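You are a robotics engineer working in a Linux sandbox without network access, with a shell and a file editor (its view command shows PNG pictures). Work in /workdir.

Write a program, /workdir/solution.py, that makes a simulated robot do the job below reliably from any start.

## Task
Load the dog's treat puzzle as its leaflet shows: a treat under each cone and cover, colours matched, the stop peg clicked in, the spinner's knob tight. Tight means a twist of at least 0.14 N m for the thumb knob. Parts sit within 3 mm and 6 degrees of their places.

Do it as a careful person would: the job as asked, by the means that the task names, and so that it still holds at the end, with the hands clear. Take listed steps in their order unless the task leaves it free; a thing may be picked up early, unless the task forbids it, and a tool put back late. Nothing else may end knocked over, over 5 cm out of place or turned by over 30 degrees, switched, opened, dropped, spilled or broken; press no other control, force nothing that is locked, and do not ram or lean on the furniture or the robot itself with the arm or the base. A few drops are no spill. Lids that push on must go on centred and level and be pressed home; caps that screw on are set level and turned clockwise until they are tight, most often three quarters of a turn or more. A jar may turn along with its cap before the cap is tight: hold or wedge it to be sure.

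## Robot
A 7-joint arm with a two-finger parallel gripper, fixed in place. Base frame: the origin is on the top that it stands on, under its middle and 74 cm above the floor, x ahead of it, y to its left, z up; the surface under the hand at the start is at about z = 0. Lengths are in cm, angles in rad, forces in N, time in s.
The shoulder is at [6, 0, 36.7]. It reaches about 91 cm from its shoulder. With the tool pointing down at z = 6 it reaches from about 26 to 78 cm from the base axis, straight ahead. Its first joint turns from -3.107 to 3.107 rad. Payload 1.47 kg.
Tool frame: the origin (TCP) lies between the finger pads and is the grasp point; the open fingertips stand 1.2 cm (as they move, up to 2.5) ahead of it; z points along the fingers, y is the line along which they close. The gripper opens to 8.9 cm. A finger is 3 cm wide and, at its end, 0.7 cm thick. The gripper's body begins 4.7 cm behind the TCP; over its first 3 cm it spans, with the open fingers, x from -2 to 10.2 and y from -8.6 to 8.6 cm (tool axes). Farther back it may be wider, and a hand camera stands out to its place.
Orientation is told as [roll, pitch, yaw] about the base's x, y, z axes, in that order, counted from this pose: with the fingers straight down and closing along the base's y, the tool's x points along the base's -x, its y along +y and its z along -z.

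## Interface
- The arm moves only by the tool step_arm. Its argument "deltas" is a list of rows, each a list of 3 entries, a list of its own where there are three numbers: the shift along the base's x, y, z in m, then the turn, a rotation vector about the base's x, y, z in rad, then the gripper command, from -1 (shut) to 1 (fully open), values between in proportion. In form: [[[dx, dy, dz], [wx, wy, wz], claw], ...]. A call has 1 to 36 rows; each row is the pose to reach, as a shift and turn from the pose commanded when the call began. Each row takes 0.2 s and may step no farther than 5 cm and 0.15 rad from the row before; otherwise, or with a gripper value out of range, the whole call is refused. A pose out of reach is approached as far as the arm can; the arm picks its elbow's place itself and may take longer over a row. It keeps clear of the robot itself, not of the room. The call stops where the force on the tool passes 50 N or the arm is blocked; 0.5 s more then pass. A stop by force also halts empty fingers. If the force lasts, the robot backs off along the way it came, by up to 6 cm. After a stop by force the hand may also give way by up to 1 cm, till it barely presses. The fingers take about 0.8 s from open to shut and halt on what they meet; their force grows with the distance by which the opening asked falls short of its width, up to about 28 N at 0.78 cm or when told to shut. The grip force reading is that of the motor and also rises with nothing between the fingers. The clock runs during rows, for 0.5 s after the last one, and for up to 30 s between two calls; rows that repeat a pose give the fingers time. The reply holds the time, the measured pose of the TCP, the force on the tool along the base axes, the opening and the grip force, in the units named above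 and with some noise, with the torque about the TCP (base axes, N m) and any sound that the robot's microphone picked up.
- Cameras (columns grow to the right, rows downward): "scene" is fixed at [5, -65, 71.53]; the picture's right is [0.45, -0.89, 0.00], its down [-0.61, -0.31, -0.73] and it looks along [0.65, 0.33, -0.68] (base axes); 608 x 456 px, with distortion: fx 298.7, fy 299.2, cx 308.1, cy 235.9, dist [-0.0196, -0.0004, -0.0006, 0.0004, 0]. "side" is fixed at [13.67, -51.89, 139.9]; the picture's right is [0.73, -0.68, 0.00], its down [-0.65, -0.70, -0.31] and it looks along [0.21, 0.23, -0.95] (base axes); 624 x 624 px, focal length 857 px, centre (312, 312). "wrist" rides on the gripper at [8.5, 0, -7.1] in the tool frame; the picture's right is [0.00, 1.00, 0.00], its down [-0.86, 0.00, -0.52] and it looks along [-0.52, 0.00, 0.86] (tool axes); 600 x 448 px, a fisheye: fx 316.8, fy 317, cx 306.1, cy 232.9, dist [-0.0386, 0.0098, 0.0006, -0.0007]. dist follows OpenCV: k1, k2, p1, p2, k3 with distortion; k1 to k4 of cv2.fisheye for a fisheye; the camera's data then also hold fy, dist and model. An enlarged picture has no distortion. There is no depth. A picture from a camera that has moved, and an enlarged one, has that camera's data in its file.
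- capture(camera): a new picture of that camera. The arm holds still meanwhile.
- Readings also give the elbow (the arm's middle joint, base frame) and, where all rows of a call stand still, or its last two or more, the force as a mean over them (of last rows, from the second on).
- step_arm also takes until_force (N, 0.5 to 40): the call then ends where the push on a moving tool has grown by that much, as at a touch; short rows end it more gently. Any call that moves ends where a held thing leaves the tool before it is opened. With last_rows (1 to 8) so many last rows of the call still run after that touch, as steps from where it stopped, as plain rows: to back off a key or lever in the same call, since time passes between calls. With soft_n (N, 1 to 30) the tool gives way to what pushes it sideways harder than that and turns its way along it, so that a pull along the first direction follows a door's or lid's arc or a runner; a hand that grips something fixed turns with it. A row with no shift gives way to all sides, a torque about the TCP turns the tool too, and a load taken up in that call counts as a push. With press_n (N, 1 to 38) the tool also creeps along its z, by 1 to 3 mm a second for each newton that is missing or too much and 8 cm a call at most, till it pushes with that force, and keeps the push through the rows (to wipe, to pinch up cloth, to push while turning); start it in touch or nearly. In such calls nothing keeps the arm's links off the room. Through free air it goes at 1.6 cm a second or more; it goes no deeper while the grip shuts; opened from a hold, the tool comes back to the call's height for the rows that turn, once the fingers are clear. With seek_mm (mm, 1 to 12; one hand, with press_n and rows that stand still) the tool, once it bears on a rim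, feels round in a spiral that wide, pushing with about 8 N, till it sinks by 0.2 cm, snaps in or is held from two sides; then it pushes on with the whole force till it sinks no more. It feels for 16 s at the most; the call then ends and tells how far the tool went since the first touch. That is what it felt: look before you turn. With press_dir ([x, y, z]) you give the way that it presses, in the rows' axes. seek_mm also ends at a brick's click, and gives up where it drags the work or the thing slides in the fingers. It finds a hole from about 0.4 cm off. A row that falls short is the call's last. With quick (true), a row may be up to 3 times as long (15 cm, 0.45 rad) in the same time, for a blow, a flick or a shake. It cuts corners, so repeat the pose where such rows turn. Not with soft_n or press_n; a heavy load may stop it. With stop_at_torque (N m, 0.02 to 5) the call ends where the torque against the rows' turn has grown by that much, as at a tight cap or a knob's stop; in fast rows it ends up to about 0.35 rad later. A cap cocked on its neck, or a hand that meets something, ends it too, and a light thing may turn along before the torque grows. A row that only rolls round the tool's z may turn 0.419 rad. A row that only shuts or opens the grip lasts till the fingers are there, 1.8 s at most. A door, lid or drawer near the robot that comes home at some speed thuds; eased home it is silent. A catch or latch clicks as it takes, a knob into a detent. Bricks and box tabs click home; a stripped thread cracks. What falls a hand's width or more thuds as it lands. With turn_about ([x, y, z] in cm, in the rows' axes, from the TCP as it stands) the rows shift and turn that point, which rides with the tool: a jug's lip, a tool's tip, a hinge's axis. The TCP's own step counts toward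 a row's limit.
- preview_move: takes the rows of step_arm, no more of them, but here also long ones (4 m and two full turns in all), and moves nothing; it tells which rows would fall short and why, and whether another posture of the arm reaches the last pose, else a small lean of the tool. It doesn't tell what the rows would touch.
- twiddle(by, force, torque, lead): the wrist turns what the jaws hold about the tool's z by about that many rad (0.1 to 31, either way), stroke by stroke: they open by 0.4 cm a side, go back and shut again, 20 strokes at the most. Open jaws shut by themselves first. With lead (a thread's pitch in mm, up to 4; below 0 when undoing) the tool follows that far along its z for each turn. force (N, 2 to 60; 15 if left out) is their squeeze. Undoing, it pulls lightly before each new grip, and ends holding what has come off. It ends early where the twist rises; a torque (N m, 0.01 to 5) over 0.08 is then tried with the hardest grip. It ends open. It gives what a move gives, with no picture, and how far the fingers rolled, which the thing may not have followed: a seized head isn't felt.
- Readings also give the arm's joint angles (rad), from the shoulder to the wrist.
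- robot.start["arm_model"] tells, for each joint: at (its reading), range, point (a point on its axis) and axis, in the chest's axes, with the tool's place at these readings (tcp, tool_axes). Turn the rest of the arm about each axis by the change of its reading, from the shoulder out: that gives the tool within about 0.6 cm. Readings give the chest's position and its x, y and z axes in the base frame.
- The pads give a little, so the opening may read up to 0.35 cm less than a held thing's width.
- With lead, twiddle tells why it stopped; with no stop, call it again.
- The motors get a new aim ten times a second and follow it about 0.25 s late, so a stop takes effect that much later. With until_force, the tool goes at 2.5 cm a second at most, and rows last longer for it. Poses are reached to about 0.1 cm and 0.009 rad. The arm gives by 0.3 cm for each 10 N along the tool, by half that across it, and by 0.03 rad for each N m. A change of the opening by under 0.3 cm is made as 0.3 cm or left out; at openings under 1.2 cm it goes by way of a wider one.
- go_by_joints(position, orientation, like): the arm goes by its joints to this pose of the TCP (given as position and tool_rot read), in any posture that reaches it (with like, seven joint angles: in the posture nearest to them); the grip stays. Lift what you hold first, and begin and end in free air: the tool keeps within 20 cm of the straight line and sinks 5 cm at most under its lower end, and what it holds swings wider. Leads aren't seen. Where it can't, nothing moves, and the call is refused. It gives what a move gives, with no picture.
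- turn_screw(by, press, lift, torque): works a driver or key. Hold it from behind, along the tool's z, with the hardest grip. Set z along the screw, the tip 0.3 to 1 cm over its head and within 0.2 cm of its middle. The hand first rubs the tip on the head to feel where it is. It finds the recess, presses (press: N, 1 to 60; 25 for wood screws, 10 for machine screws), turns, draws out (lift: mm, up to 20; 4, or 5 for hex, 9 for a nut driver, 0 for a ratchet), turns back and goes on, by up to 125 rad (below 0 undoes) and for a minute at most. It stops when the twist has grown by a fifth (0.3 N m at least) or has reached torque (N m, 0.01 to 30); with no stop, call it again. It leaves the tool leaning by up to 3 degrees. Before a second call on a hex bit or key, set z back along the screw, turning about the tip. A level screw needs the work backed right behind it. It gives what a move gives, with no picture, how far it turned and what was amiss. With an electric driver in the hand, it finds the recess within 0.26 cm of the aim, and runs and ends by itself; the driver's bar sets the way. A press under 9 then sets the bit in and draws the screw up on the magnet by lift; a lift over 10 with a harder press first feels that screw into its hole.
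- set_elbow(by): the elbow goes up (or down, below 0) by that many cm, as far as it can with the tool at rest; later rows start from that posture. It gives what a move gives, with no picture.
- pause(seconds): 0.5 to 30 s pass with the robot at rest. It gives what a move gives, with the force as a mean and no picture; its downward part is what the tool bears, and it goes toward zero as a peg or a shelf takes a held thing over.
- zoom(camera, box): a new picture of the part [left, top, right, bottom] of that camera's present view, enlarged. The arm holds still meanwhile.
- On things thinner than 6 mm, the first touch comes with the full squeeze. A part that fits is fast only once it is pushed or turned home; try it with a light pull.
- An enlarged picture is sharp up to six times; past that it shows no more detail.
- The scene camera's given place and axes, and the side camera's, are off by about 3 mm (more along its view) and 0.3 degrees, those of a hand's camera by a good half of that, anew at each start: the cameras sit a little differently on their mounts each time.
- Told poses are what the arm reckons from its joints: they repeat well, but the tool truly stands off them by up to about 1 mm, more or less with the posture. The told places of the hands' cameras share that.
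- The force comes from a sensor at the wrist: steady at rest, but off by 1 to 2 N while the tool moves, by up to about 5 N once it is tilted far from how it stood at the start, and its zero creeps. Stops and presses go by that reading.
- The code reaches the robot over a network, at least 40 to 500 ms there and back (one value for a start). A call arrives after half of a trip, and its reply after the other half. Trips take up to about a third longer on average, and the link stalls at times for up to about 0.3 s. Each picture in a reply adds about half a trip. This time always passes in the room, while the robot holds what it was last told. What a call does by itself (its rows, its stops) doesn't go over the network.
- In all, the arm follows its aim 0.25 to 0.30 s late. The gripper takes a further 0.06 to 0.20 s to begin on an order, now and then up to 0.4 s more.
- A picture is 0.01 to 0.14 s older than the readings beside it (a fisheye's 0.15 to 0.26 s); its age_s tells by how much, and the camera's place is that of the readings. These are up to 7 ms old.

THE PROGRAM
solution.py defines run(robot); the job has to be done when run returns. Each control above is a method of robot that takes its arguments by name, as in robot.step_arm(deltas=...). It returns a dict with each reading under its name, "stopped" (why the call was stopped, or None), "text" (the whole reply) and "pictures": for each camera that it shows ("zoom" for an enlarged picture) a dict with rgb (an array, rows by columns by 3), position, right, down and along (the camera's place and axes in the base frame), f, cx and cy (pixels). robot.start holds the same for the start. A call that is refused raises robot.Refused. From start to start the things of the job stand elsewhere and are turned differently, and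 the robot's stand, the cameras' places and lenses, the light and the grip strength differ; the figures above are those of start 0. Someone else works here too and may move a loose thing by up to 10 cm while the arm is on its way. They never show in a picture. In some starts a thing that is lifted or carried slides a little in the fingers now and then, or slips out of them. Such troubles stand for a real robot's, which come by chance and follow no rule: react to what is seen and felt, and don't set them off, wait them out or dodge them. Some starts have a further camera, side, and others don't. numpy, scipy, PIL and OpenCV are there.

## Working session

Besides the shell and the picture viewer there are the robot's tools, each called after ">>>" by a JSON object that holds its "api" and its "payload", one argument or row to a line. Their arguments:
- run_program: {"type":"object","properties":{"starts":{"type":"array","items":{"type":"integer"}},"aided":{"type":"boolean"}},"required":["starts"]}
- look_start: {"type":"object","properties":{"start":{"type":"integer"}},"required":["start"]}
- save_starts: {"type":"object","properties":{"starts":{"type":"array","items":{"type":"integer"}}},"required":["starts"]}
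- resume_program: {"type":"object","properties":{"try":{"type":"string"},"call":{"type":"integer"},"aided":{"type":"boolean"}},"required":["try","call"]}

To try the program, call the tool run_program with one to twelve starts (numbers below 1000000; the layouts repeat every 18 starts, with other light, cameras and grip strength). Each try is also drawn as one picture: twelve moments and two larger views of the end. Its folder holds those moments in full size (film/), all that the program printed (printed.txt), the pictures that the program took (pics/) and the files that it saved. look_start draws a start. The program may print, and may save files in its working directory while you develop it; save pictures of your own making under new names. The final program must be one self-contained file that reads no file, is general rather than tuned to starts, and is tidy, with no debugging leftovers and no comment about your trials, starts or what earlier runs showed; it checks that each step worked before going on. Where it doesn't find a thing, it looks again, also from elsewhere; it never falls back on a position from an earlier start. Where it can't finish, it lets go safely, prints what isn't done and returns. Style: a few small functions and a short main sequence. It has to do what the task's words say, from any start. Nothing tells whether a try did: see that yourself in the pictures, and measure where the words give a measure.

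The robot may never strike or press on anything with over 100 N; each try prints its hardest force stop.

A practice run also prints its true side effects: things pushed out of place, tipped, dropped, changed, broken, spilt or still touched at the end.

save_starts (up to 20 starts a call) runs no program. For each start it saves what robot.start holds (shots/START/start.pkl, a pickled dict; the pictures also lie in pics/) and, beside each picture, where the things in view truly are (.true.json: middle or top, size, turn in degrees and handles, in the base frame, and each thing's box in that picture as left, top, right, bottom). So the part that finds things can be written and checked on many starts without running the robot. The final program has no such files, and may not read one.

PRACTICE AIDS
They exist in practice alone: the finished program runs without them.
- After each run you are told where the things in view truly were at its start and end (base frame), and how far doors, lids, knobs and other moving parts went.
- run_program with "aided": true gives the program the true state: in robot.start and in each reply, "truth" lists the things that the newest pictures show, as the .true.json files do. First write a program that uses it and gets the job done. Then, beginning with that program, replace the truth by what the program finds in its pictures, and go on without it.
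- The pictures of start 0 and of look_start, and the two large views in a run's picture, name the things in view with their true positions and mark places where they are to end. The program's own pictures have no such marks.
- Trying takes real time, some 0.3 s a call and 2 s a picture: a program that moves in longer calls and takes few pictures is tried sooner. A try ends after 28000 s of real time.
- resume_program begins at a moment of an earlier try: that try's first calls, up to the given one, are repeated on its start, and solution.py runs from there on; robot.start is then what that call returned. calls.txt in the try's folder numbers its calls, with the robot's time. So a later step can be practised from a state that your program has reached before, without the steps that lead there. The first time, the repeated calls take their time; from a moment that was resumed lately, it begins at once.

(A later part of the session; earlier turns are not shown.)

```bash
cd /workdir && cat src/3_motion.py src/4_plan.py
```

```text
# ---------------------------------------------------------------- the arm

def tool_pose(point, heading, lean):
    """The tool pointing down with its camera towards `heading`, leaning so that the camera's side rises."""
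    return frame(*point, heading, -lean, np.pi)


def posture(pose):
    """A tool pose as the arm sees it: bearing, radius, height, the camera's heading from outward, pitch, roll."""
    x, y = pose[:2, 3] - SHOULDER[:2]
    roll, pitch, heading = Rotation.from_matrix(pose[:3, :3]).as_euler("xyz")
    bearing = np.arctan2(y, x)
    return np.array([bearing, np.hypot(x, y), pose[2, 3], wrap(heading - bearing), pitch, wrap(roll - np.pi)])


def pose_at(posture):
    bearing, radius, height, heading, pitch, roll = posture
    return frame(SHOULDER[0] + radius * np.cos(bearing), SHOULDER[1] + radius * np.sin(bearing), height,
                 heading + bearing, pitch, roll + np.pi)


def wrist_of(poses):
    """Where the arm's sixth joint stands for these tool poses."""
    axis = poses[..., :3, 2]
    flange = poses[..., :3, 3] - 24.7 * axis
    inward = (SHOULDER - flange) * [1, 1, 0]
    return flange + 7.6 * unit(inward - axis * (inward * axis).sum(-1, keepdims=True))


def offset(start, pose):
    """The shift and the rotation vector from one pose to another, in the base's axes."""
    return pose[:3, 3] - start[:3, 3], Rotation.from_matrix(pose[:3, :3] @ start[:3, :3].T).as_rotvec()


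def sweep(postures):
    """Poses a row apart on the way through these postures."""
    poses = []
    for start, end in zip(postures, postures[1:]):
        change = end - start
        length = np.linalg.norm(change[:3] * [max(start[1], end[1]), 1, 1])
        turn = np.linalg.norm([change[0] + change[3], change[4], change[5]])
        rows = int(np.ceil(max(length / 3, turn / 0.12)))
        poses += [pose_at(start + change * (k + 1) / rows) for k in range(rows)]
    return poses


class Hand:
    """The robot's tool, with its latest readings."""

    def __init__(self, robot):
        self.robot = robot
        self.claw = 1.0
        self.mount = np.eye(4)
        self.read(robot.start)

    def read(self, reply):
        self.reply = reply
        self.pose = frame(*reply["position"], *reply["tool_rot"][::-1]) @ np.diag([-1.0, 1, -1, 1])
        self.gap = reply["finger_gap"]
        self.posture = posture(self.pose)
        joints = reply["joint angles"]
        self.posture[3] = wrap(self.posture[3] + joints[4] + joints[6]) - joints[4] - joints[6]
        self.flipped = abs(joints[4]) > 1.5
        return reply

    def rows(self, poses):
        offsets = (offset(self.pose, pose) for pose in poses)
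        return [[(shift / 100).tolist(), turn.tolist(), self.claw] for shift, turn in offsets]

    def follow(self, poses, **options):
        """Go through these poses; tells whether that ran to its end."""
        size = 36 if np.linalg.norm(offset(self.pose, poses[min(len(poses) - 1, 20)])[1]) < 1.2 else 22
        if self.read(self.robot.step_arm(deltas=self.rows(poses[:size]), **options))["stopped"]:
            return False
        return len(poses) <= size or (self.at(poses[size - 1], 1.0) and self.follow(poses[size:], **options))

    def at(self, pose, slack):
        shift, turn = offset(self.pose, pose)
        return np.linalg.norm(shift) < slack and np.linalg.norm(turn) < slack / 10

    def straight(self, goal, step=1.5, **options):
        """Go in a straight line; tells whether the tool got there."""
        shift, turn = offset(self.pose, goal)
        rows = int(max(np.linalg.norm(shift) / step, np.linalg.norm(turn) / 0.1)) + 1
        turned = [twist([0, 0, 0, *turn * k / rows])[:3, :3] @ self.pose[:3, :3] for k in range(1, rows + 1)]
        poses = [shifted(self.pose, shift * k / rows) for k in range(1, rows + 1)]
        for pose, axes in zip(poses, turned):
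            pose[:3, :3] = axes
        return self.follow(poses + [goal], **options) and self.at(goal, 0.4)

    def unflip(self):
        """Turn the wrist back to the side on which the arm reaches farthest. The tool swings about meanwhile."""
        self.read(self.robot.go_by_joints(position=self.reply["position"], orientation=self.reply["tool_rot"],
                                          like=[float(self.posture[0]), -0.5, 0, 2.6, 0, 0.5, 0]))

    def set_gap(self, gap):
        self.claw = float(np.clip(2 * gap / FULL_GAP - 1, -1, 1))
        self.follow([self.pose])

    def look(self):
        return self.view(self.robot.capture(camera="wrist"))

    def view(self, reply):
        view = View(reply["pictures"]["wrist"])
        view.pose = view.told @ self.mount
        view.hidden |= view.paint(hand_bodies(self.pose, self.gap), 0.1)
        return view


# ---------------------------------------------------------------- planning

LEANS = np.radians([0, 8, -8, 15, -15, 22, -22, 30, -30, 37, 44, 50, 56])
LEAN_COST = 6.0
OPEN, LET_GO = 2.0, 0.8  # how much wider than a part the fingers stand to come to it, and to leave it
RESTS = [(11.5, -4.5), (9.5, -1.0), (3.0, 1.0), (12.5, 8.0)]


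def hand_balls(gap):
    """The hand as balls in the tool frame: centres, and radii that hold a safety margin."""
    boxes = zip(finger_boxes(gap) + PALM_BOXES + [CAMERA_BOX], [0, 0.1, 0.4, 0.6] * 2 + [0.8] * 4)
    balls = [(point, margin) for box, margin in boxes for point in box_points(box, 0.75 + 1.5 * margin)]
    return np.array([point for point, _ in balls]), np.array([margin for _, margin in balls])


def grip_on(kind, heading, lean):
    """The tool's pose on a part, in the part's frame. A leaning hand holds with its fingers' lower corners."""
    aside = min(0.9, 1.5 * abs(lean))
    corner = kind.grip_height - min(0.35, 1.4 * abs(lean))
    height = corner + (1.5 - aside) * np.sin(abs(lean)) + 0.6 * np.cos(lean)
    return tool_pose((0, 0, height), heading, lean) @ frame(np.sign(lean) * aside, 0, 0.6 - tip_reach(kind.width))


def backed(poses, distance):
    """Tool poses drawn back from a grip, between straight up and along the fingers."""
    poses = np.array(poses)
    poses[..., :3, 3] += distance * unit([0, 0, 1] - poses[..., :3, 2])
    return poses


class Scene:
    """What is known to stand on the table."""

    def __init__(self):
        self.board = self.leaflet = None
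        self.loose = []
        self.fitted = []  # things in their places, with poses in the board's frame

    def things(self):
        return self.loose + [Thing(thing.kind, self.board @ thing.pose) for thing in self.fitted]

    def obstacles(self):
        """Poses with their solids, and a margin to keep from them."""
        found = [(np.eye(4), STAND, 0.5)]
        if self.board is not None:
            found.append((self.board, BOARD_SOLIDS, 0))
            found.append((self.board, BACKYARD, 0) if self.leaflet is None else (self.leaflet, EASEL_SOLIDS, 0.4))
        return found + [(thing.pose, thing.kind.solids, 0.2) for thing in self.things()]

    def clearances(self, centres, radii, skip=None):
        """For each set of balls, its distances from the table and from every obstacle, as far as they are small."""
        found = [(centres[..., 2] - radii).min(1)]
        for pose, solids, margin in self.obstacles():
            if skip is None or pose is not skip.pose:
                local = apply(inv(pose), centres)
                corners = np.vstack([solid.points for solid in solids])
                near = np.all((local > corners.min(0) - radii[:, None] - 4) & (local < corners.max(0) + radii[:, None] + 4), -1)
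                distances = np.full(near.shape, np.inf)
                distances[near] = np.min([solid.distance(local[near]) for solid in solids], axis=0)
                found.append((distances - radii).min(1) - margin)
        return np.array(found)

    def room(self, poses, gap, skip=None, load=None):
        """The clearances of the hand, its load and the wrist at these tool poses."""
        points, radii = hand_balls(gap)
        if load:
            points = np.vstack([points, apply(load.pose, load.kind.points[::3])])
            radii = np.pad(radii, (0, len(points) - len(radii)))
        wrist = wrist_of(poses)
        forearm = unit(unit(SHOULDER - wrist) + [0, 0, 0.7])
        arm = np.stack([poses[:, :3, 3] - 23 * poses[:, :3, 2], wrist, wrist + 9 * forearm], 1)
        centres = np.concatenate([apply(poses, points), arm], 1)
        return self.clearances(centres, np.append(radii, [6.0, 6.5, 5.5]), skip)

    def costs(self, poses, gap, skip=None, least=0.1):
        """How awkward each tool pose is; infinite where it is out of reach or nearer than `least` to something."""
        poses = np.array(poses)
        stretch = np.linalg.norm(wrist_of(poses) - SHOULDER, axis=1)
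        heading = abs(np.array([posture(pose)[3] for pose in poses]))
        costs = 0.3 * heading + 2 * np.maximum(heading - 1.8, 0) + 0.3 * np.maximum(stretch - 60, 0) + 0.3 * np.maximum(20 - stretch, 0)
        reached = (stretch > 16) & (stretch < np.where(heading > 2.1, 50, 63.3)) & (heading < 2.9)
        costs[~reached] = np.inf
        if reached.any():
            room = self.room(poses[reached], gap, skip)
            costs[reached] += np.where(room.min(0) < least, np.inf, (np.maximum(1.3 - room[1:], 0) ** 2).sum(0))
        return costs

    def way_costs(self, ways, grip, thing):
        """The cost of each way, a row of the thing's poses, with the tool at `grip` on it."""
        return self.costs((ways @ grip).reshape(-1, 4, 4), thing.kind.width + LET_GO, thing).reshape(len(ways), -1).mean(1)

    def grasp(self, thing, ways, steepest=np.inf, headings=None):
        """The best tool pose on a thing from which it can be brought along one of these ways, or None."""
        kind, best, least = thing.kind, None, np.inf
        for lean in LEANS[abs(LEANS) <= steepest]:
            for heading in headings or kind.twists:
                grip, cost = grip_on(kind, heading, lean), LEAN_COST * abs(lean) + abs(np.sin(2 * heading))
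                if cost < least:
                    tools = thing.pose @ kind.turns @ grip
                    picks = cost + sum(self.costs(backed(tools, back), kind.width + OPEN, thing) for back in (0, 3.5, 7)) / 2
                    if picks.min() < least and (cost := picks.min() + self.way_costs(ways, grip, thing).min()) < least:
                        best, least = tools[picks.argmin()], cost
        return best

    def rests(self, thing):
        """Ways to the free places on the board where a thing can be put down for a better grip."""
        poses = np.array([frame(*spot, BOARD_TOP, yaw) for spot in RESTS for yaw in np.arange(0, 6.2, np.pi / 6)])
        points = apply(poses, thing.kind.points)
        points[..., 2] = np.maximum(points[..., 2], BOARD_TOP + 0.7)
        free = self.clearances(apply(self.board, points), np.zeros(points.shape[1]), thing).min(0) > 0.7
        poses = self.board @ poses[free & np.all(abs(points[..., :2]) < (15.5, 10.5), axis=(1, 2))]
        radii = np.linalg.norm(poses[:, :2, 3] - SHOULDER[:2], axis=1)
        return poses[(radii > 24) & (radii < 68), None]

    def viewpoint(self, point, distance, gap, heading, best_lean):
        """A tool pose that shows this point from that far, with the camera's heading from outward near this one."""
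        poses, costs = [], []
        for turn in np.linspace(-2.4, 2.4, 13):
            for lean in np.radians([-10, 0, 15, 30, 45, 60]):
                bearing = np.arctan2(point[1], point[0] - SHOULDER[0])
                pose = tool_pose((0, 0, 0), bearing + turn, lean)
                poses.append(shifted(pose, point - apply(pose @ CAMERA, [0, 0, distance])[0]))
                costs.append(3 * abs(lean - best_lean) + 2 * abs(turn - heading))
        costs += self.costs(poses, gap, least=2.0)
        return poses[costs.argmin()] if costs.min() < np.inf else None

    def route(self, start, goal, gap, load=None):
        """Poses from a posture to a tool pose that keep clear of everything, and as low as they can."""
        end = posture(goal)
        least = min(1.5, self.room(np.array([pose_at(start), goal]), gap, load=load).min() - 0.1)
        for height in (0, 7, 9, 11, 14, 18, 24, 31, 38):
            for radii in ((0, 100), (28, 64), (38, 55)):
                ends = np.array([start, start, start, end, end, end])
                ends[1:5, 2] = np.maximum(ends[1:5, 2], height)
                ends[2:4, 1] = np.clip(ends[2:4, 1], *radii)
                poses = np.array(sweep(ends) + [goal] * 2)
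                stretch = np.linalg.norm(wrist_of(poses) - SHOULDER, axis=1)
                if 14 < stretch.min() and stretch.max() < 64.2 and self.room(poses, gap, load=load).min() > least:
                    return list(poses)
        raise Trouble("no free way for the arm")
```

```bash
cd /workdir && cat src/5_job.py src/dbg.py src/x_job.py
```

```text
# ---------------------------------------------------------------- looking about

class Worker:
    """The hand, what it holds and what it knows of the table."""

    def __init__(self, robot):
        self.robot, self.hand, self.scene = robot, Hand(robot), Scene()
        self.load = None  # the held thing, with its pose in the tool frame

    def travel(self, goal):
        if goal is None:
            raise Trouble("the arm has no room there")
        hand, scene = self.hand, self.scene
        for attempt in range(3):
            if attempt == 2 or hand.flipped and (attempt or not self.load):
                bearing = 0 if scene.board is None else posture(scene.board)[0]
                hand.follow(scene.route(hand.posture, pose_at([bearing, 42, 35, 0, -0.5, 0]), hand.gap, self.load))
                hand.unflip()
            hand.follow(scene.route(hand.posture, goal, hand.gap, self.load))
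            if hand.at(goal, 0.6):
                return
        raise Trouble("the arm did not get to its goal")

    def look_at(self, point, distance, heading=0.0, lean=0.45):
        self.travel(self.scene.viewpoint(point, distance, self.hand.gap, heading, lean))
        return self.hand.look()

    def find_the_board(self):
        hand = self.hand
        views = [View(self.robot.start["pictures"]["scene"]), hand.view(self.robot.start)]
        hand.straight(raised(hand.pose, max(0, 33 - hand.pose[2, 3])))
        bearings = [hand.posture[0], 0, -0.6, 0.6]
        while views or bearings:
            if not views:
                self.travel(pose_at([bearings.pop(0), 42, 33, 0, -0.5, 0]))
                views = [hand.look()]
            self.scene.board = find_board(views.pop(0))
            if self.scene.board is not None:
                return
        raise Trouble("the board was not found")

    def survey(self):
        """Find the board, the leaflet and the parts, and how the camera sits on the hand."""
        hand, scene = self.hand, self.scene
        self.find_the_board()
        views = [self.look_at(point, 42) for point in apply(scene.board, [[0, 3, 0], [27, 0, 0], [-27, 0, 0]])]
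        scene.board = fit(views, BOARD_MODEL, scene.board, ON_TABLE, (1.5, 0.8, 0.4)).pose
        scene.leaflet = find_leaflet(views, scene.board).pose
        close = [self.look_at(apply(scene.board, [0, 0, BOARD_TOP])[0], 24, heading, 0) for heading in (-1.6, 0, 1.6)]
        hand.mount, scene.board = calibrate(close, scene.board)
        for view in views:
            view.pose = view.told @ hand.mount
            self.notice(view)

    def notice(self, view):
        """Bring the list of loose things up to date with a picture."""
        scene = self.scene
        fixed = [apply(scene.board, solid.points) for solid in BOARD_SOLIDS] + [STAND[0].points]
        fixed += [apply(scene.leaflet, EASEL)] + [apply(scene.board @ thing.pose, thing.kind.points) for thing in scene.fitted]
        covered = view.hidden | view.paint(fixed, 0.2)

        def plain(kind, pose):
            points = apply(pose, kind.points)
            return np.mean(view.lookup(covered, view.project(points), True)) < 0.2 and view.scale(pose[:3, 3]) > 5.5

        scene.loose = [thing for thing in scene.loose
                       if not plain(thing.kind, thing.pose) or has_colour(view, thing.kind, thing.pose)]
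        for kind in KINDS:
            for found in detect(view, kind, covered):
                x, y, _ = apply(inv(scene.board), found.pose[:3, 3])[0]
                if abs(x) < 58 and abs(y) < 40 and plain(kind, found.pose):
                    scene.loose = [thing for thing in scene.loose if thing.kind is not kind or apart(thing.pose, found.pose) > 2]
                    scene.loose.append(Thing(kind, found.pose))

    def hide_others(self, view, thing):
        """Mark the things that stand between the camera and this one."""
        eye = view.pose[:3, 3]
        nearer = [other for other in self.scene.things() if other is not thing
                  and np.linalg.norm(other.pose[:3, 3] - eye) < np.linalg.norm(thing.pose[:3, 3] - eye)]
        view.hidden |= view.paint([apply(other.pose, solid.points) for other in nearer for solid in other.kind.solids], 0.1)

    def measure(self, thing):
        """Take a close look at a loose thing; tells whether it is about where it was."""
        view, kind = self.hand.look(), thing.kind
        self.hide_others(view, thing)
        turns = (0, np.pi / 2) if kind in COVERS else (0,)
        found = min((fit_part(view, kind, thing.pose @ frame(yaw=turn)) for turn in turns), key=lambda found: found.error)
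        if found.share < 0.6 or found.hits < 15 or not has_colour(view, kind, found.pose):
            return False
        thing.pose = found.pose
        return True

    def check_board(self, view):
        things = self.scene.things() + ([Thing(self.load.kind, self.hand.pose @ self.load.pose)] if self.load else [])
        hidden = view.hidden
        view.hidden = hidden | view.paint([apply(thing.pose, solid.points) for thing in things for solid in thing.kind.solids], 0.15)
        found = fit([view], BOARD_MODEL, self.scene.board, (0.3, 0.3, 0.03, 0, 0, 0.015), (0.8, 0.4, 0.2, 0.12))
        view.hidden = hidden
        if found.share < 0.5 or found.hits < 30:
            raise Trouble("the board is not where it was")
        self.scene.board = found.pose
        self.scene.board[2, 3] = 0

    def check_load(self, view):
        kind = self.load.kind
        held = inv(self.load.pose)
        model = {kind.colour: [apply(self.load.pose, solid.points) for solid in kind.solids]}
        spread = (0.003, 0.01, 0.01, 0.002, 0.005, 0.01)
        found = fit([view], model, self.hand.pose, spread, (0.6, 0.3, 0.15, 0.1))
        pose = found.pose @ self.load.pose
        if found.share < 0.5 or not has_colour(view, kind, pose):
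            raise Trouble(f"the {kind.name} is not in the fingers as it should be")
        if not self.hand.at(found.pose, 0.45):
            self.load.pose = inv(self.hand.pose) @ pose

    # ------------------------------------------------------------ handling

    def reach_for(self, thing, grasp):
        """Put the open fingers round a thing; tells whether that worked, and else backs off."""
        hand, planned, grip = self.hand, thing.pose, inv(thing.pose) @ grasp
        hand.set_gap(thing.kind.width + OPEN)
        self.travel(backed(grasp, 7))
        if not self.measure(thing) or apart(planned, thing.pose) > 1.2 or abs(wrap(yaw_of(planned) - yaw_of(thing.pose))) > 0.3:
            return False
        seen = thing.pose
        grasp = seen @ grip
        hand.straight(backed(grasp, 4.5))
        if hand.straight(grasp, 0.5, until_force=4) and self.measure(thing) and apart(thing.pose, seen) < 0.4:
            thing.pose = seen
            return True
        hand.straight(backed(grasp, 7))
        return False

    def pick(self, thing, grasp):
        hand, kind, grip = self.hand, thing.kind, inv(thing.pose) @ grasp
        if not self.reach_for(thing, grasp):
            return False
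        hand.set_gap(kind.width - kind.squeeze)
        if abs(hand.gap - kind.width) < 0.5 and hand.reply["grasp_force"] > 1.5:
            self.load = Thing(kind, inv(grip))
            self.load.pose[[0, 2], 3] = (inv(hand.pose) @ thing.pose)[[0, 2], 3]
            self.scene.loose.remove(thing)
        else:
            hand.set_gap(kind.width + OPEN)
        hand.straight(backed(hand.pose, 7))
        return self.load is not None

    def bring(self, ways):
        """Hold the load over the start of the handiest way, lined up by eye; gives that way's tool poses."""
        hand, scene = self.hand, self.scene
        way = ways[scene.way_costs(scene.board @ ways, inv(self.load.pose), self.load).argmin()]
        for _ in range(3):
            above = raised(scene.board @ way[0] @ inv(self.load.pose), 4)
            self.travel(above)
            view = hand.look()
            self.check_load(view)
            self.check_board(view)
            tools = scene.board @ way @ inv(self.load.pose)
            if hand.at(raised(tools[0], 4), 0.5):
                return tools
        raise Trouble(f"the {self.load.kind.name} could not be lined up")

    def lower(self, tool, start=1.0, force=3):
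        """Bring the tool down until it touches; gives its height over that pose."""
        self.hand.straight(raised(tool, start), 1.0)
        self.hand.straight(raised(tool, -0.3), 0.15, until_force=force)
        return self.hand.pose[2, 3] - tool[2, 3]

    def let_go(self):
        hand, kind = self.hand, self.load.kind
        thing = Thing(kind, hand.pose @ self.load.pose)
        hand.set_gap(kind.width + LET_GO)
        self.load = None
        hand.straight(raised(hand.pose, 5))
        return thing


# ================================================================ development only
import functools, pickle, time
np.set_printoptions(precision=2, suppress=True, linewidth=200)
NAME={'treat':'liver treat','cover':'sliding cover','peg':'stop peg','cone':'wooden cone','spinner':'bone spinner','knob':'thumb knob'}
DBG=dict(n=0,calls=-1,W=None,T=None)
def _truth(name,pose):
    T=[t for t in (DBG['T'] or []) if t['name']==name]
    return min(T,key=lambda t:np.hypot(*(pose[:2,3]-t['centre'][:2])),default=None)
def _vs(kind,pose):
    t=_truth(NAME[kind.name.split()[-1]],pose)
    if t is None: return ''
    c=apply(pose,[0,0,kind.height/2])[0]
    return f" err {c-t['centre']}"+(f" yaw {np.degrees(wrap(yaw_of(pose)-np.radians(t['yaw']),np.pi)):.1f}" if kind.symmetry==2 else '')+(f" TILT {t['tilt']}" if t['tilt']>1 else '')
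def _board(pose):
    t=_truth('puzzle board',pose)
    return '' if t is None else f" err {pose[:2,3]-t['centre'][:2]} {np.degrees(wrap(yaw_of(pose)-np.radians(t['yaw']))):.1f}"
def _wrap(cls,name,after):
    f=getattr(cls,name)
    @functools.wraps(f)
    def g(self,*a,**k):
        pre=self.load.pose.copy() if getattr(self,'load',None) else None
        try: r=f(self,*a,**k)
        except Trouble as e: print(f"[{DBG['calls']}] {name} TROUBLE {e} {DBG.get('fit','')}"); raise
        m=after(self,r,a,pre)
        if m: print(f"[{DBG['calls']}] {name}: {m}")
        return r
    setattr(cls,name,g)
_fit=fit
def fit(*a,**k):
    r=_fit(*a,**k); DBG['fit']=f'(n{r.hits} s{r.share:.2f} e{r.error:.3f})'; return r
_read=Hand.read
def _r(self,reply):
    DBG['calls']+=1
    extra=[l for l in reply['text'].split('\n') if l.split(':')[0] not in ('time','position','tool_rot','contact_force','moment','finger_gap','grasp_force','joint angles','elbow','chest position','chest axes','mean force','stops so far',"joints allow a turn about the tool's z of") and not reply.get('pictures')]
    if extra: print(f"[{DBG['calls']}]   >",' | '.join(extra)[:300],'F',reply['contact_force'],'M',reply['moment'])
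    return _read(self,reply)
Hand.read=_r
_view=Hand.view
def _v(self,reply):
    if reply is not self.robot.start: DBG['calls']+=1
    DBG['T']=reply.get('truth'); return _view(self,reply)
Hand.view=_v
_look=Hand.look
def _l(self):
    v=_look(self); W=DBG['W']; s=W.scene
    pickle.dump(dict(picture={k:x for k,x in v.picture.items()},tool=self.pose,gap=self.gap,mount=self.mount,truth=DBG['T'],board=s.board,leaflet=s.leaflet,
        loose=[(KINDS.index(t.kind),t.pose) for t in s.loose],fitted=[(KINDS.index(t.kind),t.pose) for t in s.fitted],load=W.load and (KINDS.index(W.load.kind),W.load.pose)),open(f"v{DBG['calls']:03d}.pkl",'wb'))
    return v
Hand.look=_l
_init=Worker.__init__
def _i(self,robot): DBG['W']=self; _init(self,robot)
Worker.__init__=_i
def _d(a,b):
    d=inv(a)@b; return f"{b[:3,3]-a[:3,3]} {np.degrees(Rotation.from_matrix(b[:3,:3]@a[:3,:3].T).as_rotvec())}"
_wrap(Worker,'survey',lambda s,r,a,p:f"mount {_d(np.eye(4),s.hand.mount)} board{_board(s.scene.board)} leaflet {s.scene.leaflet[:2,3]} {np.degrees(yaw_of(s.scene.leaflet)):.0f}\n"+'\n'.join(f"    {t.kind.name} {t.pose[:2,3]}{_vs(t.kind,t.pose)}" for t in s.scene.loose))
_wrap(Worker,'measure',lambda s,r,a,p:f"{a[0].kind.name} {r} {DBG['fit']}{_vs(a[0].kind,a[0].pose)}")
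_wrap(Worker,'check_board',lambda s,r,a,p:f"{DBG['fit']}{_board(s.scene.board)}")
_wrap(Worker,'check_load',lambda s,r,a,p:f"{DBG['fit']} moved {_d(p,s.load.pose)}{_vs(s.load.kind,s.hand.pose@s.load.pose)}")
_wrap(Worker,'pick',lambda s,r,a,p:f"{a[0].kind.name} {r} gap {s.hand.gap} r{posture(a[1])[1]:.0f} psi {posture(a[1])[3]:.1f} lean {-np.degrees(posture(a[1])[4]):.0f} t={s.hand.reply['time']}")
_wrap(Worker,'lower',lambda s,r,a,p:f"{r:.2f}")
_wrap(Worker,'travel',lambda s,r,a,p:s.hand.flipped and f"FLIPPED {s.hand.posture} q {np.array(s.hand.reply['joint angles'])}")
_wrap(Hand,'unflip',lambda s,r,a,p:f"q {np.array(s.reply['joint angles'])}")

def show(w,thing):
    w.hand.look(); t=_truth(NAME[thing.kind.name.split()[-1]],thing.pose); b=_truth('puzzle board',thing.pose)
    B=frame(*b['centre'][:2],0,np.radians(b['yaw'])); print('   RESULT',thing.kind.name,apply(inv(B),t['centre'])[0],wrap(t['yaw']-b['yaw'],180),t['tilt'],t['foot_top_z'],'board',b['centre'],b['yaw'])
def fetch(w,kind,stops,steep=9):
    s=w.scene; th=[t for t in s.loose if t.kind is kind][0]
    ways=np.array(stops)[None]@kind.turns[:,None]
    g=s.grasp(th,s.board@ways,steep)
    if g is None:
        rests=s.rests(th); assert w.pick(th,s.grasp(th,rests))
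        tools=w.bring(inv(s.board)@rests); w.lower(tools[0]); th=w.let_go(); th.pose=frame(*th.pose[:2,3],2.8,yaw_of(th.pose)); s.loose.append(th); show(w,th)
        g=s.grasp(th,s.board@ways,steep)
    assert w.pick(th,g)
    return w.bring(ways)
def done(w,stop):
    th=w.let_go(); show(w,th); w.scene.fitted.append(Thing(th.kind,stop))
def run(robot):
    w=Worker(robot); w.survey(); s=w.scene; h=w.hand
    s.loose=[t for t in s.loose if t.kind is not PEG or t.pose[1,3]<-30]
    for k in COVERS:
        tools=fetch(w,k,[frame(*MOUTH,2.8)]); w.lower(tools[0]); th=w.let_go(); s.loose.append(th); th.pose=frame(*th.pose[:2,3],2.8,yaw_of(th.pose)); show(w,th)
        slot=frame(*SLOTS[k.colour],2.8); ways=s.board@slot@k.turns[:,None]
        g=s.grasp(th,ways,headings=[np.pi/2]); assert w.reach_for(th,g); h.set_gap(2.7)
        grip=inv(th.pose)@h.pose; turn=k.turns[int(abs(wrap(yaw_of(th.pose)-yaw_of(s.board)))>1.5)]; grip=turn@inv(th.pose)@(th.pose@inv(th.pose)@h.pose)
        end=s.board@frame(-(h.gap-2.15)/2)@slot@grip
        print('slide',h.straight(end,.5,until_force=3),offset(h.pose,end)[0],h.reply['contact_force']); h.set_gap(3.5); h.straight(raised(h.pose,5))
        s.loose.remove(th); th.pose=s.board@slot; show(w,th); s.fitted.append(Thing(k,slot))
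    stops=[frame(*PEG_HOLE,1.6)]; tools=fetch(w,PEG,stops); w.lower(tools[0],2)
    for f in (8,15,25,38):
        h.follow([h.pose]*8,press_n=f,press_dir=[0,0,-1]); print('press',f,offset(h.pose,tools[0])[0],h.reply['contact_force'])
    done(w,stops[0])
    for k in CONES:
        stops=[frame(*RINGS[k.colour],2.8)]; tools=fetch(w,k,stops); w.lower(tools[0],1.4); done(w,stops[0])
    stops=[frame(*POST,2.8)]; tools=fetch(w,BONE,stops); w.lower(tools[0],3.3); done(w,stops[0])
    stops=[frame(*POST,4.4)]; tools=fetch(w,KNOB,stops,0); w.lower(tools[0],2)
    for i in range(3):
        h.read(robot.twiddle(by=31,lead=1.25,torque=.17)); print('twiddled',offset(h.pose,tools[0])[0],h.reply['stopped']); h.look()
        if h.reply['stopped']: break
    done(w,stops[0])
```

```bash
cd /workdir && ls; ls runs | tail -5; cat runs/018*/printed.txt | cut -c1-260 | head -120; cat tools/vw.py; cat tools/t_plan.py
```

```text
base.py
board_views.pkl
build.sh
main.py
part_views.pkl
pics
runs
shots
solution.py
src
start0
tools
014_start0
015_start0
016_start0
017_start0
018_start0
[14] survey: mount [ 0.08 -0.2  -0.01] [-0.04 -0.05 -0.06] board err [-0.15 -0.03] 0.2 leaflet [62.48  9.78] -53
    yellow cover [ 54.43 -43.63] err [-0.17  0.07 -0.02] yaw 0.0
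    green cover [ 63.12 -33.7 ] err [-0.18  0.   -0.02] yaw 0.8
    stop peg [ 72.01 -32.97] err [-0.19  0.13  0.  ]
    stop peg [ 78.8 -20.2] err [ 6.6 12.9  0. ]
    spinner [ 83.21 -23.39] err [-0.09  0.01  0.  ] yaw -0.9
    thumb knob [ 77.89 -31.17] err [-0.21 -0.17  0.  ]
    treat [28.21 -3.92] err [-0.29 -0.12 -0.  ]
    treat [32.05  5.3 ] err [-0.15 -0.1   0.  ]
    treat [36.67  0.62] err [-0.13 -0.08  0.  ]
    treat [21.98  5.93] err [-0.32  0.03  0.  ]
    treat [ 29.92 -20.2 ] err [-0.38 -0.6   0.  ]
    stop peg [ 31.34 -18.09] err [-40.86  15.01   0.  ]
    purple cone [40.85  4.67] err [ 0.05 -0.13 -0.  ]
    blue cone [32.08 17.52] err [-0.22 -0.08  0.  ]
    red cone [37.06 10.87] err [-0.04 -0.13  0.  ]
[17] measure: yellow cover True (n98 s0.69 e0.071) err [-0.2   0.04 -0.02] yaw 0.1
[20] measure: yellow cover True (n89 s0.82 e0.065) err [-0.25  0.01 -0.02] yaw 89.3
[22] pick: yellow cover True gap 2.21 r65 psi 0.4 lean 0 t=49.7
[24] check_load: (n88 s0.98 e0.025) moved [0. 0. 0.] [0. 0. 0.] err [-0.15  0.1  -0.04] yaw 0.3
[24] check_board: (n199 s0.95 e0.036) err [-0.1  -0.02] 0.2
[26]   > stopped in row 9: the force on the tool changed by as much as was asked; the commanded pose now lies on the row's line, as far along as the tool got F [0.3, -0.2, 0.3] M [0.01, 0.03, 0.02]
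[26] lower: -0.08
   RESULT yellow cover [ 7.46 -6.23  4.4 ] 0.0 0 [2.7, 6.1] board [48.7, -16.6, 2.8] -46.0
[32] measure: yellow cover True (n73 s0.51 e0.145) err [-0.21 -0.06  0.07] yaw 0.8
[35] measure: yellow cover True (n57 s0.53 e0.155) err [-0.17 -0.04  0.07] yaw 0.7
slide True [-0.05  0.02  0.02] [0.3, -0.1, 0.1]
   RESULT yellow cover [-11.49  -6.28   4.4 ] 0.0 0 [2.7, 6.1] board [48.7, -16.6, 2.8] -46.0
[44] measure: green cover True (n97 s0.68 e0.078) err [-0.21 -0.06 -0.02] yaw -0.8
[47] measure: green cover True (n81 s0.73 e0.101) err [-0.15 -0.07 -0.02] yaw -0.6
[49] pick: green cover True gap 2.21 r66 psi 0.0 lean -0 t=98.9
[51] check_load: (n78 s0.87 e0.061) moved [0. 0. 0.] [0. 0. 0.] err [-0.11  0.04 -0.08] yaw 0.0
[51] check_board: (n197 s0.96 e0.039) err [-0.11 -0.05] 0.3
[53]   > stopped in row 10: the force on the tool changed by as much as was asked; the commanded pose now lies on the row's line, as far along as the tool got F [0.1, -0.2, 0.2] M [0.03, 0.0, 0.0]
[53] lower: -0.08
   RESULT green cover [ 7.46 -6.09  4.4 ] 1.0 0 [2.7, 6.1] board [48.7, -16.6, 2.8] -46.0
[59] measure: green cover True (n71 s0.50 e0.129) err [-0.32 -0.07  0.07] yaw -0.1
[62] measure: green cover True (n54 s0.52 e0.152) err [-0.35 -0.12  0.07] yaw 0.2
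slide True [ 0.07 -0.   -0.01] [0.3, 0.1, -0.1]
   RESULT green cover [-3.5  -6.21  4.4 ] 1.0 0 [2.7, 6.1] board [48.7, -16.6, 2.8] -46.0
[70] measure: stop peg True (n61 s0.77 e0.067) err [-0.17  0.01  0.  ]
[73] measure: stop peg True (n72 s0.91 e0.050) err [-0.11 -0.    0.  ]
[75] pick: stop peg True gap 2.69 r74 psi 0.1 lean 15 t=142.7
[77] check_load: (n34 s0.97 e0.037) moved [0. 0. 0.] [0. 0. 0.] err [-0.08  0.04  0.  ]
[77] check_board: (n135 s1.00 e0.023) err [-0.16 -0.02] 0.4
[79]   > stopped in row 10: the force on the tool changed by as much as was asked; the commanded pose now lies on the row's line, as far along as the tool got F [0.0, 0.4, 0.6] M [-0.03, 0.0, -0.01]
[79] lower: 0.85
press 8 [-0.02  0.02 -0.47] [-2.2, 2.4, 7.4]
press 15 [-0.01  0.02 -0.29] [-5.4, 3.8, 14.0]
[82]   > heard: snap F [-9.7, 5.8, 26.0] M [0.27, 0.32, 0.01]
press 25 [-0.1   0.06  0.25] [-9.7, 5.8, 26.0]
[83]   > stops so far: 1, the hardest at 50 N | stopped in row 5: the force on the tool passed its limit at 50 N (the readings are from after the stop); the commanded pose is now the measured one F [0.4, 0.4, 0.4] M [0.06, 0.05, -0.06]
press 38 [-0.11  0.07  0.25] [0.4, 0.4, 0.4]
[84]   > stops so far: 1, the hardest at 50 N F [0.3, 0.4, -0.3] M [-0.05, 0.03, -0.02]
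[85]   > stops so far: 1, the hardest at 50 N F [0.2, 0.2, -0.5] M [-0.04, 0.03, -0.01]
   RESULT stop peg [ 5.27 -6.2   3.1 ] -42.0 0 [1.5, 4.7] board [48.7, -16.6, 2.8] -46.0
[87]   > stops so far: 1, the hardest at 50 N F [0.3, 0.2, -0.5] M [-0.04, 0.03, -0.01]
[88]   > stops so far: 1, the hardest at 50 N F [0.4, 0.1, -0.1] M [-0.01, 0.05, 0.0]
[89] measure: purple cone True (n100 s0.82 e0.068) err [-0.13 -0.15 -0.  ]
[90]   > stops so far: 1, the hardest at 50 N F [0.1, 0.0, 0.0] M [0.02, 0.03, 0.02]
[91]   > stops so far: 1, the hardest at 50 N F [0.1, 0.3, 0.0] M [-0.03, 0.02, 0.0]
[92] measure: purple cone True (n133 s0.93 e0.051) err [-0.09 -0.03 -0.  ]
[93]   > stops so far: 1, the hardest at 50 N F [0.1, 0.2, 0.1] M [0.0, 0.03, 0.01]
[94]   > stops so far: 1, the hardest at 50 N F [0.2, 0.1, -0.5] M [0.0, 0.03, 0.0]
[94] pick: purple cone True gap 2.72 r35 psi -0.0 lean -0 t=176.6
[95]   > stops so far: 1, the hardest at 50 N F [0.1, 0.3, -0.7] M [-0.04, 0.02, 0.01]
[96] check_load: (n65 s0.80 e0.080) moved [0. 0. 0.] [0. 0. 0.] err [-0.19 -0.04  0.  ]
[96] check_board: (n423 s0.98 e0.029) err [-0.14 -0.04] 0.2
[97]   > stops so far: 1, the hardest at 50 N F [0.2, 0.1, -0.6] M [0.0, 0.04, 0.01]
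[98]   > stops so far: 1, the hardest at 50 N | stopped in row 9: the force on the tool changed by as much as was asked; the commanded pose now lies on the row's line, as far along as the tool got F [0.4, 0.1, -0.4] M [-0.02, 0.07, 0.0]
[98] lower: 0.40
[99]   > stops so far: 1, the hardest at 50 N F [0.2, 0.3, -0.1] M [-0.04, 0.04, 0.01]
[100]   > stops so far: 1, the hardest at 50 N F [0.0, 0.1, -0.4] M [-0.02, 0.01, 0.0]
   RESULT purple cone [-6.95  1.15  5.3 ] -26.0 0 [2.7, 7.9] board [48.7, -16.6, 2.8] -46.0
[102]   > stops so far: 1, the hardest at 50 N F [-0.4, -0.1, -0.3] M [0.02, -0.05, 0.01]
[103]   > stops so far: 1, the hardest at 50 N F [0.0, -0.1, -0.3] M [0.02, 0.02, 0.01]
[104] measure: blue cone True (n117 s0.98 e0.046) err [-0.09 -0.04  0.  ]
[105]   > stops so far: 1, the hardest at 50 N F [0.1, 0.0, -0.2] M [-0.01, 0.02, 0.01]
[106]   > stops so far: 1, the hardest at 50 N F [0.2, 0.0, -0.2] M [0.01, 0.05, 0.02]
[107] measure: blue cone True (n134 s0.94 e0.054) err [-0.12  0.03  0.  ]
[108]   > stops so far: 1, the hardest at 50 N F [0.2, 0.3, 0.3] M [0.0, -0.01, 0.02]
[109]   > stops so far: 1, the hardest at 50 N F [0.2, 0.1, -0.2] M [-0.01, 0.04, 0.01]
[109] pick: blue cone True gap 2.75 r31 psi -0.0 lean -0 t=200.1
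[110]   > stops so far: 1, the hardest at 50 N F [0.2, 0.1, -0.3] M [0.0, 0.04, 0.01]
[111] check_load: (n77 s0.95 e0.040) moved [0. 0. 0.] [0. 0. 0.] err [-0.1  -0.01 -0.07]
[111] check_board: (n204 s0.94 e0.047) err [-0.17  0.02] 0.3
[112]   > stops so far: 1, the hardest at 50 N F [0.2, 0.1, -0.2] M [-0.01, 0.04, 0.0]
[113]   > stops so far: 1, the hardest at 50 N | stopped in row 13: the force on the tool changed by as much as was asked; the commanded pose now lies on the row's line, as far along as the tool got F [0.6, -0.8, -0.9] M [-0.08, -0.01, 0.0]
[113] lower: -0.07
[114]   > stops so far: 1, the hardest at 50 N F [0.2, 0.2, -0.2] M [-0.02, 0.05, 0.0]
[115]   > stops so far: 1, the hardest at 50 N F [0.1, 0.4, -0.3] M [-0.05, 0.02, 0.01]
   RESULT blue cone [-2.59  6.81  5.3 ] -81.0 0 [2.7, 7.9] board [48.7, -16.6, 2.8] -46.0
[117]   > stops so far: 1, the hardest at 50 N F [0.3, 0.2, -0.3] M [-0.02, 0.05, 0.01]
[118]   > stops so far: 1, the hardest at 50 N F [0.1, 0.1, 0.1] M [-0.01, 0.03, 0.02]
[119] measure: red cone True (n106 s0.88 e0.048) err [-0.16 -0.14  0.  ]
[120]   > stops so far: 1, the hardest at 50 N F [0.4, 0.2, 0.0] M [-0.01, 0.07, 0.01]
[121]   > stops so far: 1, the hardest at 50 N F [-0.2, 0.4, -0.2] M [-0.04, -0.01, 0.01]
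[122] measure: red cone True (n130 s0.92 e0.044) err [-0.09 -0.08  0.  ]
[123]   > stops so far: 1, the hardest at 50 N F [0.2, 0.4, 0.2] M [-0.04, 0.04, 0.01]
[124]   > stops so far: 1, the hardest at 50 N F [0.1, 0.1, -0.5] M [-0.01, 0.02, 0.01]
[124] pick: red cone True gap 2.75 r33 psi 0.0 lean -0 t=226.4
[125]   > stops so far: 1, the hardest at 50 N F [0.1, 0.1, -0.2] M [-0.01, 0.03, 0.02]
[126] check_load: (n74 s0.91 e0.051) moved [0. 0. 0.] [0. 0. 0.] err [-0.12 -0.05 -0.07]
[126] check_board: (n232 s0.93 e0.056) err [-0.22 -0.07] 0.1
[127]   > stops so far: 1, the hardest at 50 N F [0.4, 0.2, -0.4] M [-0.03, 0.06, 0.01]
[128]   > stops so far: 1, the hardest at 50 N | stopped in row 10: the force on the tool changed by as much as was asked; the commanded pose now lies on the row's line, as far along as the tool got F [0.1, -0.5, -0.6] M [-0.02, 0.06, 0.01]
[128] lower: 0.37
[129]   > stops so far: 1, the hardest at 50 N F [0.2, 0.2, 0.0] M [-0.02, 0.03, 0.0]
[130]   > stops so far: 1, the hardest at 50 N F [0.1, -0.1, 0.1] M [0.03, 0.02, 0.01]
   RESULT red cone [-11.57   6.73   5.3 ] -30.0 0 [2.7, 7.9] board [48.7, -16.6, 2.8] -46.0
[132]   > stops so far: 1, the hardest at 50 N F [0.1, 0.1, -0.1] M [-0.01, 0.02, 0.01]
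[133]   > stops so far: 1, the hardest at 50 N F [0.9, 0.6, -0.2] M [-0.06, 0.08, -0.1]
[134] measure: spinner True (n141 s0.99 e0.042) err [-0.1  -0.12  0.  ] yaw -0.5
[135]   > stops so far: 1, the hardest at 50 N F [0.7, 0.4, -0.3] M [-0.05, 0.06, -0.09]
[136]   > stops so far: 1, the hardest at 50 N F [0.5, 0.7, -0.1] M [-0.06, 0.05, -0.09]
[137] measure: spinner True (n108 s1.00 e0.039) err [-0.06 -0.08  0.  ] yaw -0.8
[138]   > stops so far: 1, the hardest at 50 N F [0.6, 0.4, 0.0] M [-0.03, 0.06, -0.08]
[139]   > stops so far: 1, the hardest at 50 N F [0.5, 0.2, -0.4] M [-0.01, 0.04, -0.06]
[139] pick: spinner True gap 3.04 r80 psi -0.3 lean 37 t=252.0
[140]   > stops so far: 1, the hardest at 50 N F [0.6, 0.4, -0.1] M [-0.02, 0.07, -0.07]
"""vw.py run call[:half]...: crop round the grip, with the true outlines"""
import sys,pickle,glob; sys.path[:0]=['/workdir','/workdir/tools']
from main import *; from PIL import Image
NAME={'treat':'liver treat','cover':'sliding cover','peg':'stop peg','cone':'wooden cone','spinner':'bone spinner','knob':'thumb knob'}
def load(run,n):
    d=pickle.load(open(glob.glob(f'/workdir/runs/{int(run):03d}_*/v{int(n):03d}.pkl')[0],'rb')); return d,view_of(d)
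def view_of(d):
    v=View(d['picture']); v.pose=v.told@d['mount']; v.hidden|=v.paint(hand_bodies(d['tool'],d['gap']),.1); return v
def tpose(t): return frame(*t['centre'][:2],t['foot_top_z'][0],np.radians(t['yaw']))
def draw(d,v,half=110,size=440,at=(306,265),extra=(),truth=True):
    k=size/2/half; x0,y0=at[0]-half,at[1]-half
    M=np.array([[k,0,-k*x0+(k-1)/2],[0,k,-k*y0+(k-1)/2]]); im=cv2.warpAffine((255*(v.picture['rgb']/255)**.75).astype(np.uint8),M,(size,size),flags=cv2.INTER_CUBIC)
    def dots(px,c):
        for p in px@M[:,:2].T+M[:,2]:
            if abs(p).max()<5000: cv2.circle(im,tuple(np.rint(p).astype(int)),0 if len(px)>300 else 1,c,-1)
    for c in cv2.findContours(v.hidden.astype(np.uint8),cv2.RETR_LIST,cv2.CHAIN_APPROX_NONE)[0]: dots(c[::3,0].astype(float),(0,200,255))
    items=list(extra)
    for t in (d['truth'] or []) if truth else []:
        for kd in KINDS:
            if NAME[kd.name.split()[-1]]==t['name']: items.append((kd.solids,tpose(t),(0,255,0))); break
    for solids,pose,c in items:
        if (pose[:3,3]-v.pose[:3,3])@v.pose[:3,2]>2: dots(v.project(apply(pose,outline(v,[s.points for s in solids],pose,.25)[0])),c)
    return im
def sheet(ims,cols=3,out='/tmp/m.png'):
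    while len(ims)%cols: ims.append(ims[0]*0)
    Image.fromarray(np.vstack([np.hstack(ims[i:i+cols]) for i in range(0,len(ims),cols)])).save(out)
if __name__=='__main__':
    ims=[]
    for a in sys.argv[2:]:
        n,_,h=a.partition(':'); d,v=load(sys.argv[1],n); im=draw(d,v,int(h or 110),400,(306,265) if int(h or 110)<200 else (300,224)); cv2.putText(im,n,(5,20),0,.6,(255,255,0),2); ims.append(im)
    sheet(ims,min(3,len(ims)))
def scene_of(d):
    s=Scene(); s.board=d['board']; s.leaflet=d['leaflet']; s.loose=[Thing(KINDS[k],p) for k,p in d['loose']]; s.fitted=[Thing(KINDS[k],p) for k,p in d['fitted']]; return s
np.set_printoptions(precision=2,suppress=True,linewidth=170)
import sys,pickle,time; sys.path[:0]=['/workdir','/workdir/tools']
from main import *; from lay import truth
np.set_printoptions(precision=2,suppress=True,linewidth=170)
K={'liver treat':[TREAT]*5,'sliding cover':COVERS,'stop peg':[PEG],'wooden cone':CONES,'bone spinner':[BONE],'thumb knob':[KNOB]}
for i in range(18):
    T=truth(i); s=Scene(); P=lambda t: frame(*t['centre'][:2],0,np.radians(t['yaw']))
    s.board=P([t for t in T if 'board' in t['name']][0]); l=[t for t in T if 'leaflet' in t['name']]
    s.leaflet=P(l[0]) if l else s.board@frame(0,28)
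    for n,ks in K.items(): s.loose+=[Thing(k,P(t)) for k,t in zip(ks,[t for t in T if t['name']==n])]
    out=[]; t0=time.time(); wells=[(*v,2.35) for v in SLOTS.values()]+[(*v,3.1) for v in RINGS.values()]
    for th in sorted(s.loose,key=lambda t:KINDS.index(t.kind)):
        k=th.kind; steep=1
        if k is TREAT: stops=[frame(*wells.pop(0))]
        elif k in COVERS: stops=[frame(*MOUTH,2.8),frame(*SLOTS[k.colour],2.8)]
        elif k is PEG: stops=[frame(*PEG_HOLE,1.6)]
        elif k in CONES: stops=[frame(*RINGS[k.colour],2.8)]
        elif k is BONE: stops=[frame(*POST,2.8)]
        else: stops=[frame(*POST,4.4)]; steep=0
        g=s.grasp(th,s.board@np.array(stops)[None]@k.turns[:,None],steep); st=''
        if g is None: g=s.grasp(th,s.rests(th)); st='S'
        out.append(k.colour[:3]+st+(':--' if g is None else f':{-np.degrees(posture(g)[4]):.0f}/{posture(g)[3]:.1f}'))
        s.loose.remove(th)
        if k is not TREAT: s.fitted.append(Thing(k,stops[-1]))
    print(i,f'{time.time()-t0:.0f}s',*out)
```

View /workdir/start0/pics/000_side.png

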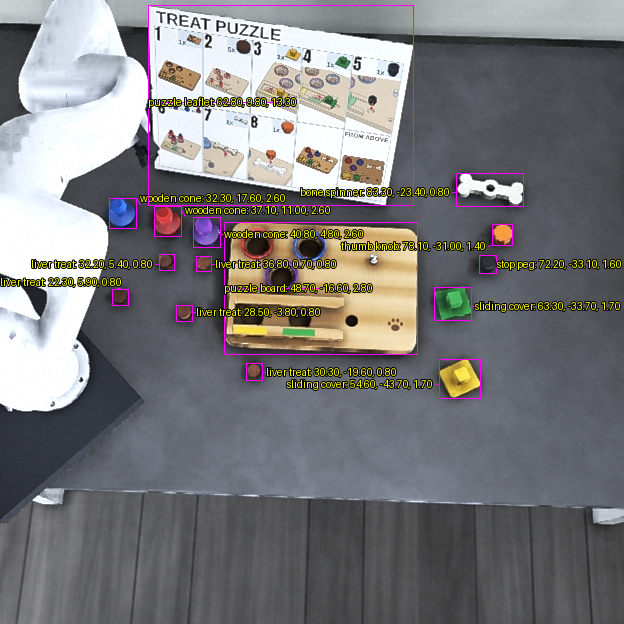

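```bash
cd /workdir && tail -22 runs/018*/printed.txt | grep -v "stops so far: 1, the hardest at 50 N F" | cut -c1-420; ls runs/018*; cat src/x_t.py; cat tools/lay.py; cat tools/last.sh
```

```text
[164] measure: thumb knob True (n76 s0.94 e0.048) err [-0.04  0.02  0.1 ]
[167] measure: thumb knob True (n83 s0.92 e0.052) err [-0.01  0.01  0.1 ]
[169] pick: thumb knob True gap 3.2 r55 psi -0.0 lean -0 t=303.5
[171] check_load: (n45 s0.92 e0.046) moved [0. 0. 0.] [0. 0. 0.] err [ 0.04 -0.    0.21]
[171] check_board: (n104 s0.88 e0.041) err [-0.1 -0.1] 0.4
[173]   > stops so far: 1, the hardest at 50 N | stopped in row 9: the force on the tool changed by as much as was asked; the commanded pose now lies on the row's line, as far along as the tool got F [0.4, 0.4, 0.2] M [-0.07, 0.06, 0.01]
[173] lower: 1.02
[174]   > stops so far: 1, the hardest at 50 N | fingers rolled: 19.024 | strokes: 7 F [0.2, -0.1, -0.2] M [0.01, 0.03, 0.0]
twiddled [ 0.1   0.01 -0.63] None
[176]   > stops so far: 1, the hardest at 50 N | fingers rolled: 15.708 | strokes: 6 F [0.4, 0.0, -0.4] M [0.01, 0.07, 0.01]
twiddled [ 0.01  0.01 -0.33] None
[178]   > stops so far: 1, the hardest at 50 N | fingers rolled: 2.321 | strokes: 3 | stopped: the twist at the wrist rose to the torque asked for F [0.2, 0.2, -0.2] M [-0.02, 0.03, 0.0]
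twiddled [ 0.01  0.02 -0.22] the twist at the wrist rose to the torque asked for
   RESULT thumb knob [8.55 4.53 5.8 ] -8.0 0 [4.4, 7.2] board [48.6, -16.6, 2.8] -46.0
calls.txt
film
film.png
pics
printed.txt
solution.py
v004.pkl
v006.pkl
v008.pkl
v010.pkl
v012.pkl
v014.pkl
v017.pkl
v020.pkl
v024.pkl
v029.pkl
v032.pkl
v035.pkl
v041.pkl
v044.pkl
v047.pkl
v051.pkl
v056.pkl
v059.pkl
v062.pkl
v067.pkl
v070.pkl
v073.pkl
v077.pkl
v086.pkl
v089.pkl
v092.pkl
v096.pkl
v101.pkl
v104.pkl
v107.pkl
v111.pkl
v116.pkl
v119.pkl
v122.pkl
v126.pkl
v131.pkl
v134.pkl
v137.pkl
v141.pkl
v146.pkl
v149.pkl
v152.pkl
v156.pkl
v161.pkl
v164.pkl
v167.pkl
v171.pkl
v175.pkl
v177.pkl
v179.pkl
v182.pkl

def run(robot):
    w=Worker(robot); DBG['W']=w; h=w.hand; s=w.scene; s.board=frame(48.55,-16.65,0,np.radians(-46)); s.leaflet=frame(62.5,9.8,0,np.radians(-53))
    h.straight(raised(h.pose,4)); out={}
    def shot(name,pt,dist,heading,lean,half):
        P=tool_pose((0,0,0),yaw_of(s.board)+heading,lean); pt=apply(s.board,pt)[0]; P=shifted(P,pt-apply(P@CAMERA@frame(pitch=0,roll=-.35),[0,0,dist])[0])
        print(name,posture(P),s.costs([P],8.9)); w.travel(P); v=h.look(); c=v.project(pt[None])[0]
        z=robot.zoom(camera='wrist',box=[c[0]-half,c[1]-half,c[0]+half,c[1]+half])['pictures']['zoom']; out[name]=z
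    shot('low',[3.8,-6.2,3.3],24,0,-.35,55)
    shot('top',[3,-6.2,3.3],17,0,.2,85)
    shot('side',[3,-6.2,3.3],22,-1.57,-.3,75)
    pickle.dump(out,open('z.pkl','wb'))
import json,pickle,numpy as np
def truth(i):
    d={}
    for j,c in [(j,c) for j in (i,) for c in ('scene','side','wrist')]:
        try: t=json.load(open(f'/workdir/shots/{j}/pics/000_{c}.true.json'))
        except: continue
        for x in t['things']: d[(x['name'],tuple(x['centre']))]=x
    T=list(d.values())
    if not any('leaflet' in t['name'] for t in T):
        L=json.load(open('/workdir/tools/leaflets.json')).get(str(i%18))
        if L: T.append(dict(name='puzzle leaflet',centre=L[:2]+[13.3],yaw=L[2]))
    return T
if __name__=='__main__':
  for i in range(18):
    T=truth(i); s=pickle.load(open(f'/workdir/shots/{i}/start.pkl','rb'))
    b=[t for t in T if t['name']=='puzzle board'][0]
    a=np.radians(b['yaw']); R=np.array([[np.cos(a),np.sin(a)],[-np.sin(a),np.cos(a)]])
    print(i,'n',len(T),'board',b['centre'],b['yaw'],'robot in board',np.round(R@-np.array(b['centre'][:2])),'tcp',s['position'],s['tool_rot'],'chest',s['chest position'], 'sh',s['arm_model']['point'][1])
    out=[]
    for t in sorted(T,key=lambda t:t['name']):
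        if t is b: continue
        p=np.array(t['centre'][:2]); q=R@(p-b['centre'][:2])
        out.append(f"{t['name'].split()[-1]}({q[0]:.0f},{q[1]:.0f},{t['yaw']-b['yaw']:.0f})r{np.hypot(p[0]-6,p[1]):.0f}" if t['name'].split()[-1] in('cover','spinner','leaflet') else f"{t['name'].split()[-1]}({q[0]:.0f},{q[1]:.0f})r{np.hypot(p[0]-6,p[1]):.0f}")
    print('    ',' '.join(out))
ls -d /workdir/runs/* | tail -${1:-1}
```

```bash
cd /workdir && OMP_NUM_THREADS=1 python3 tools/vw.py 18 32 35 41:150 86 101 182
```

```text
(no output)
```

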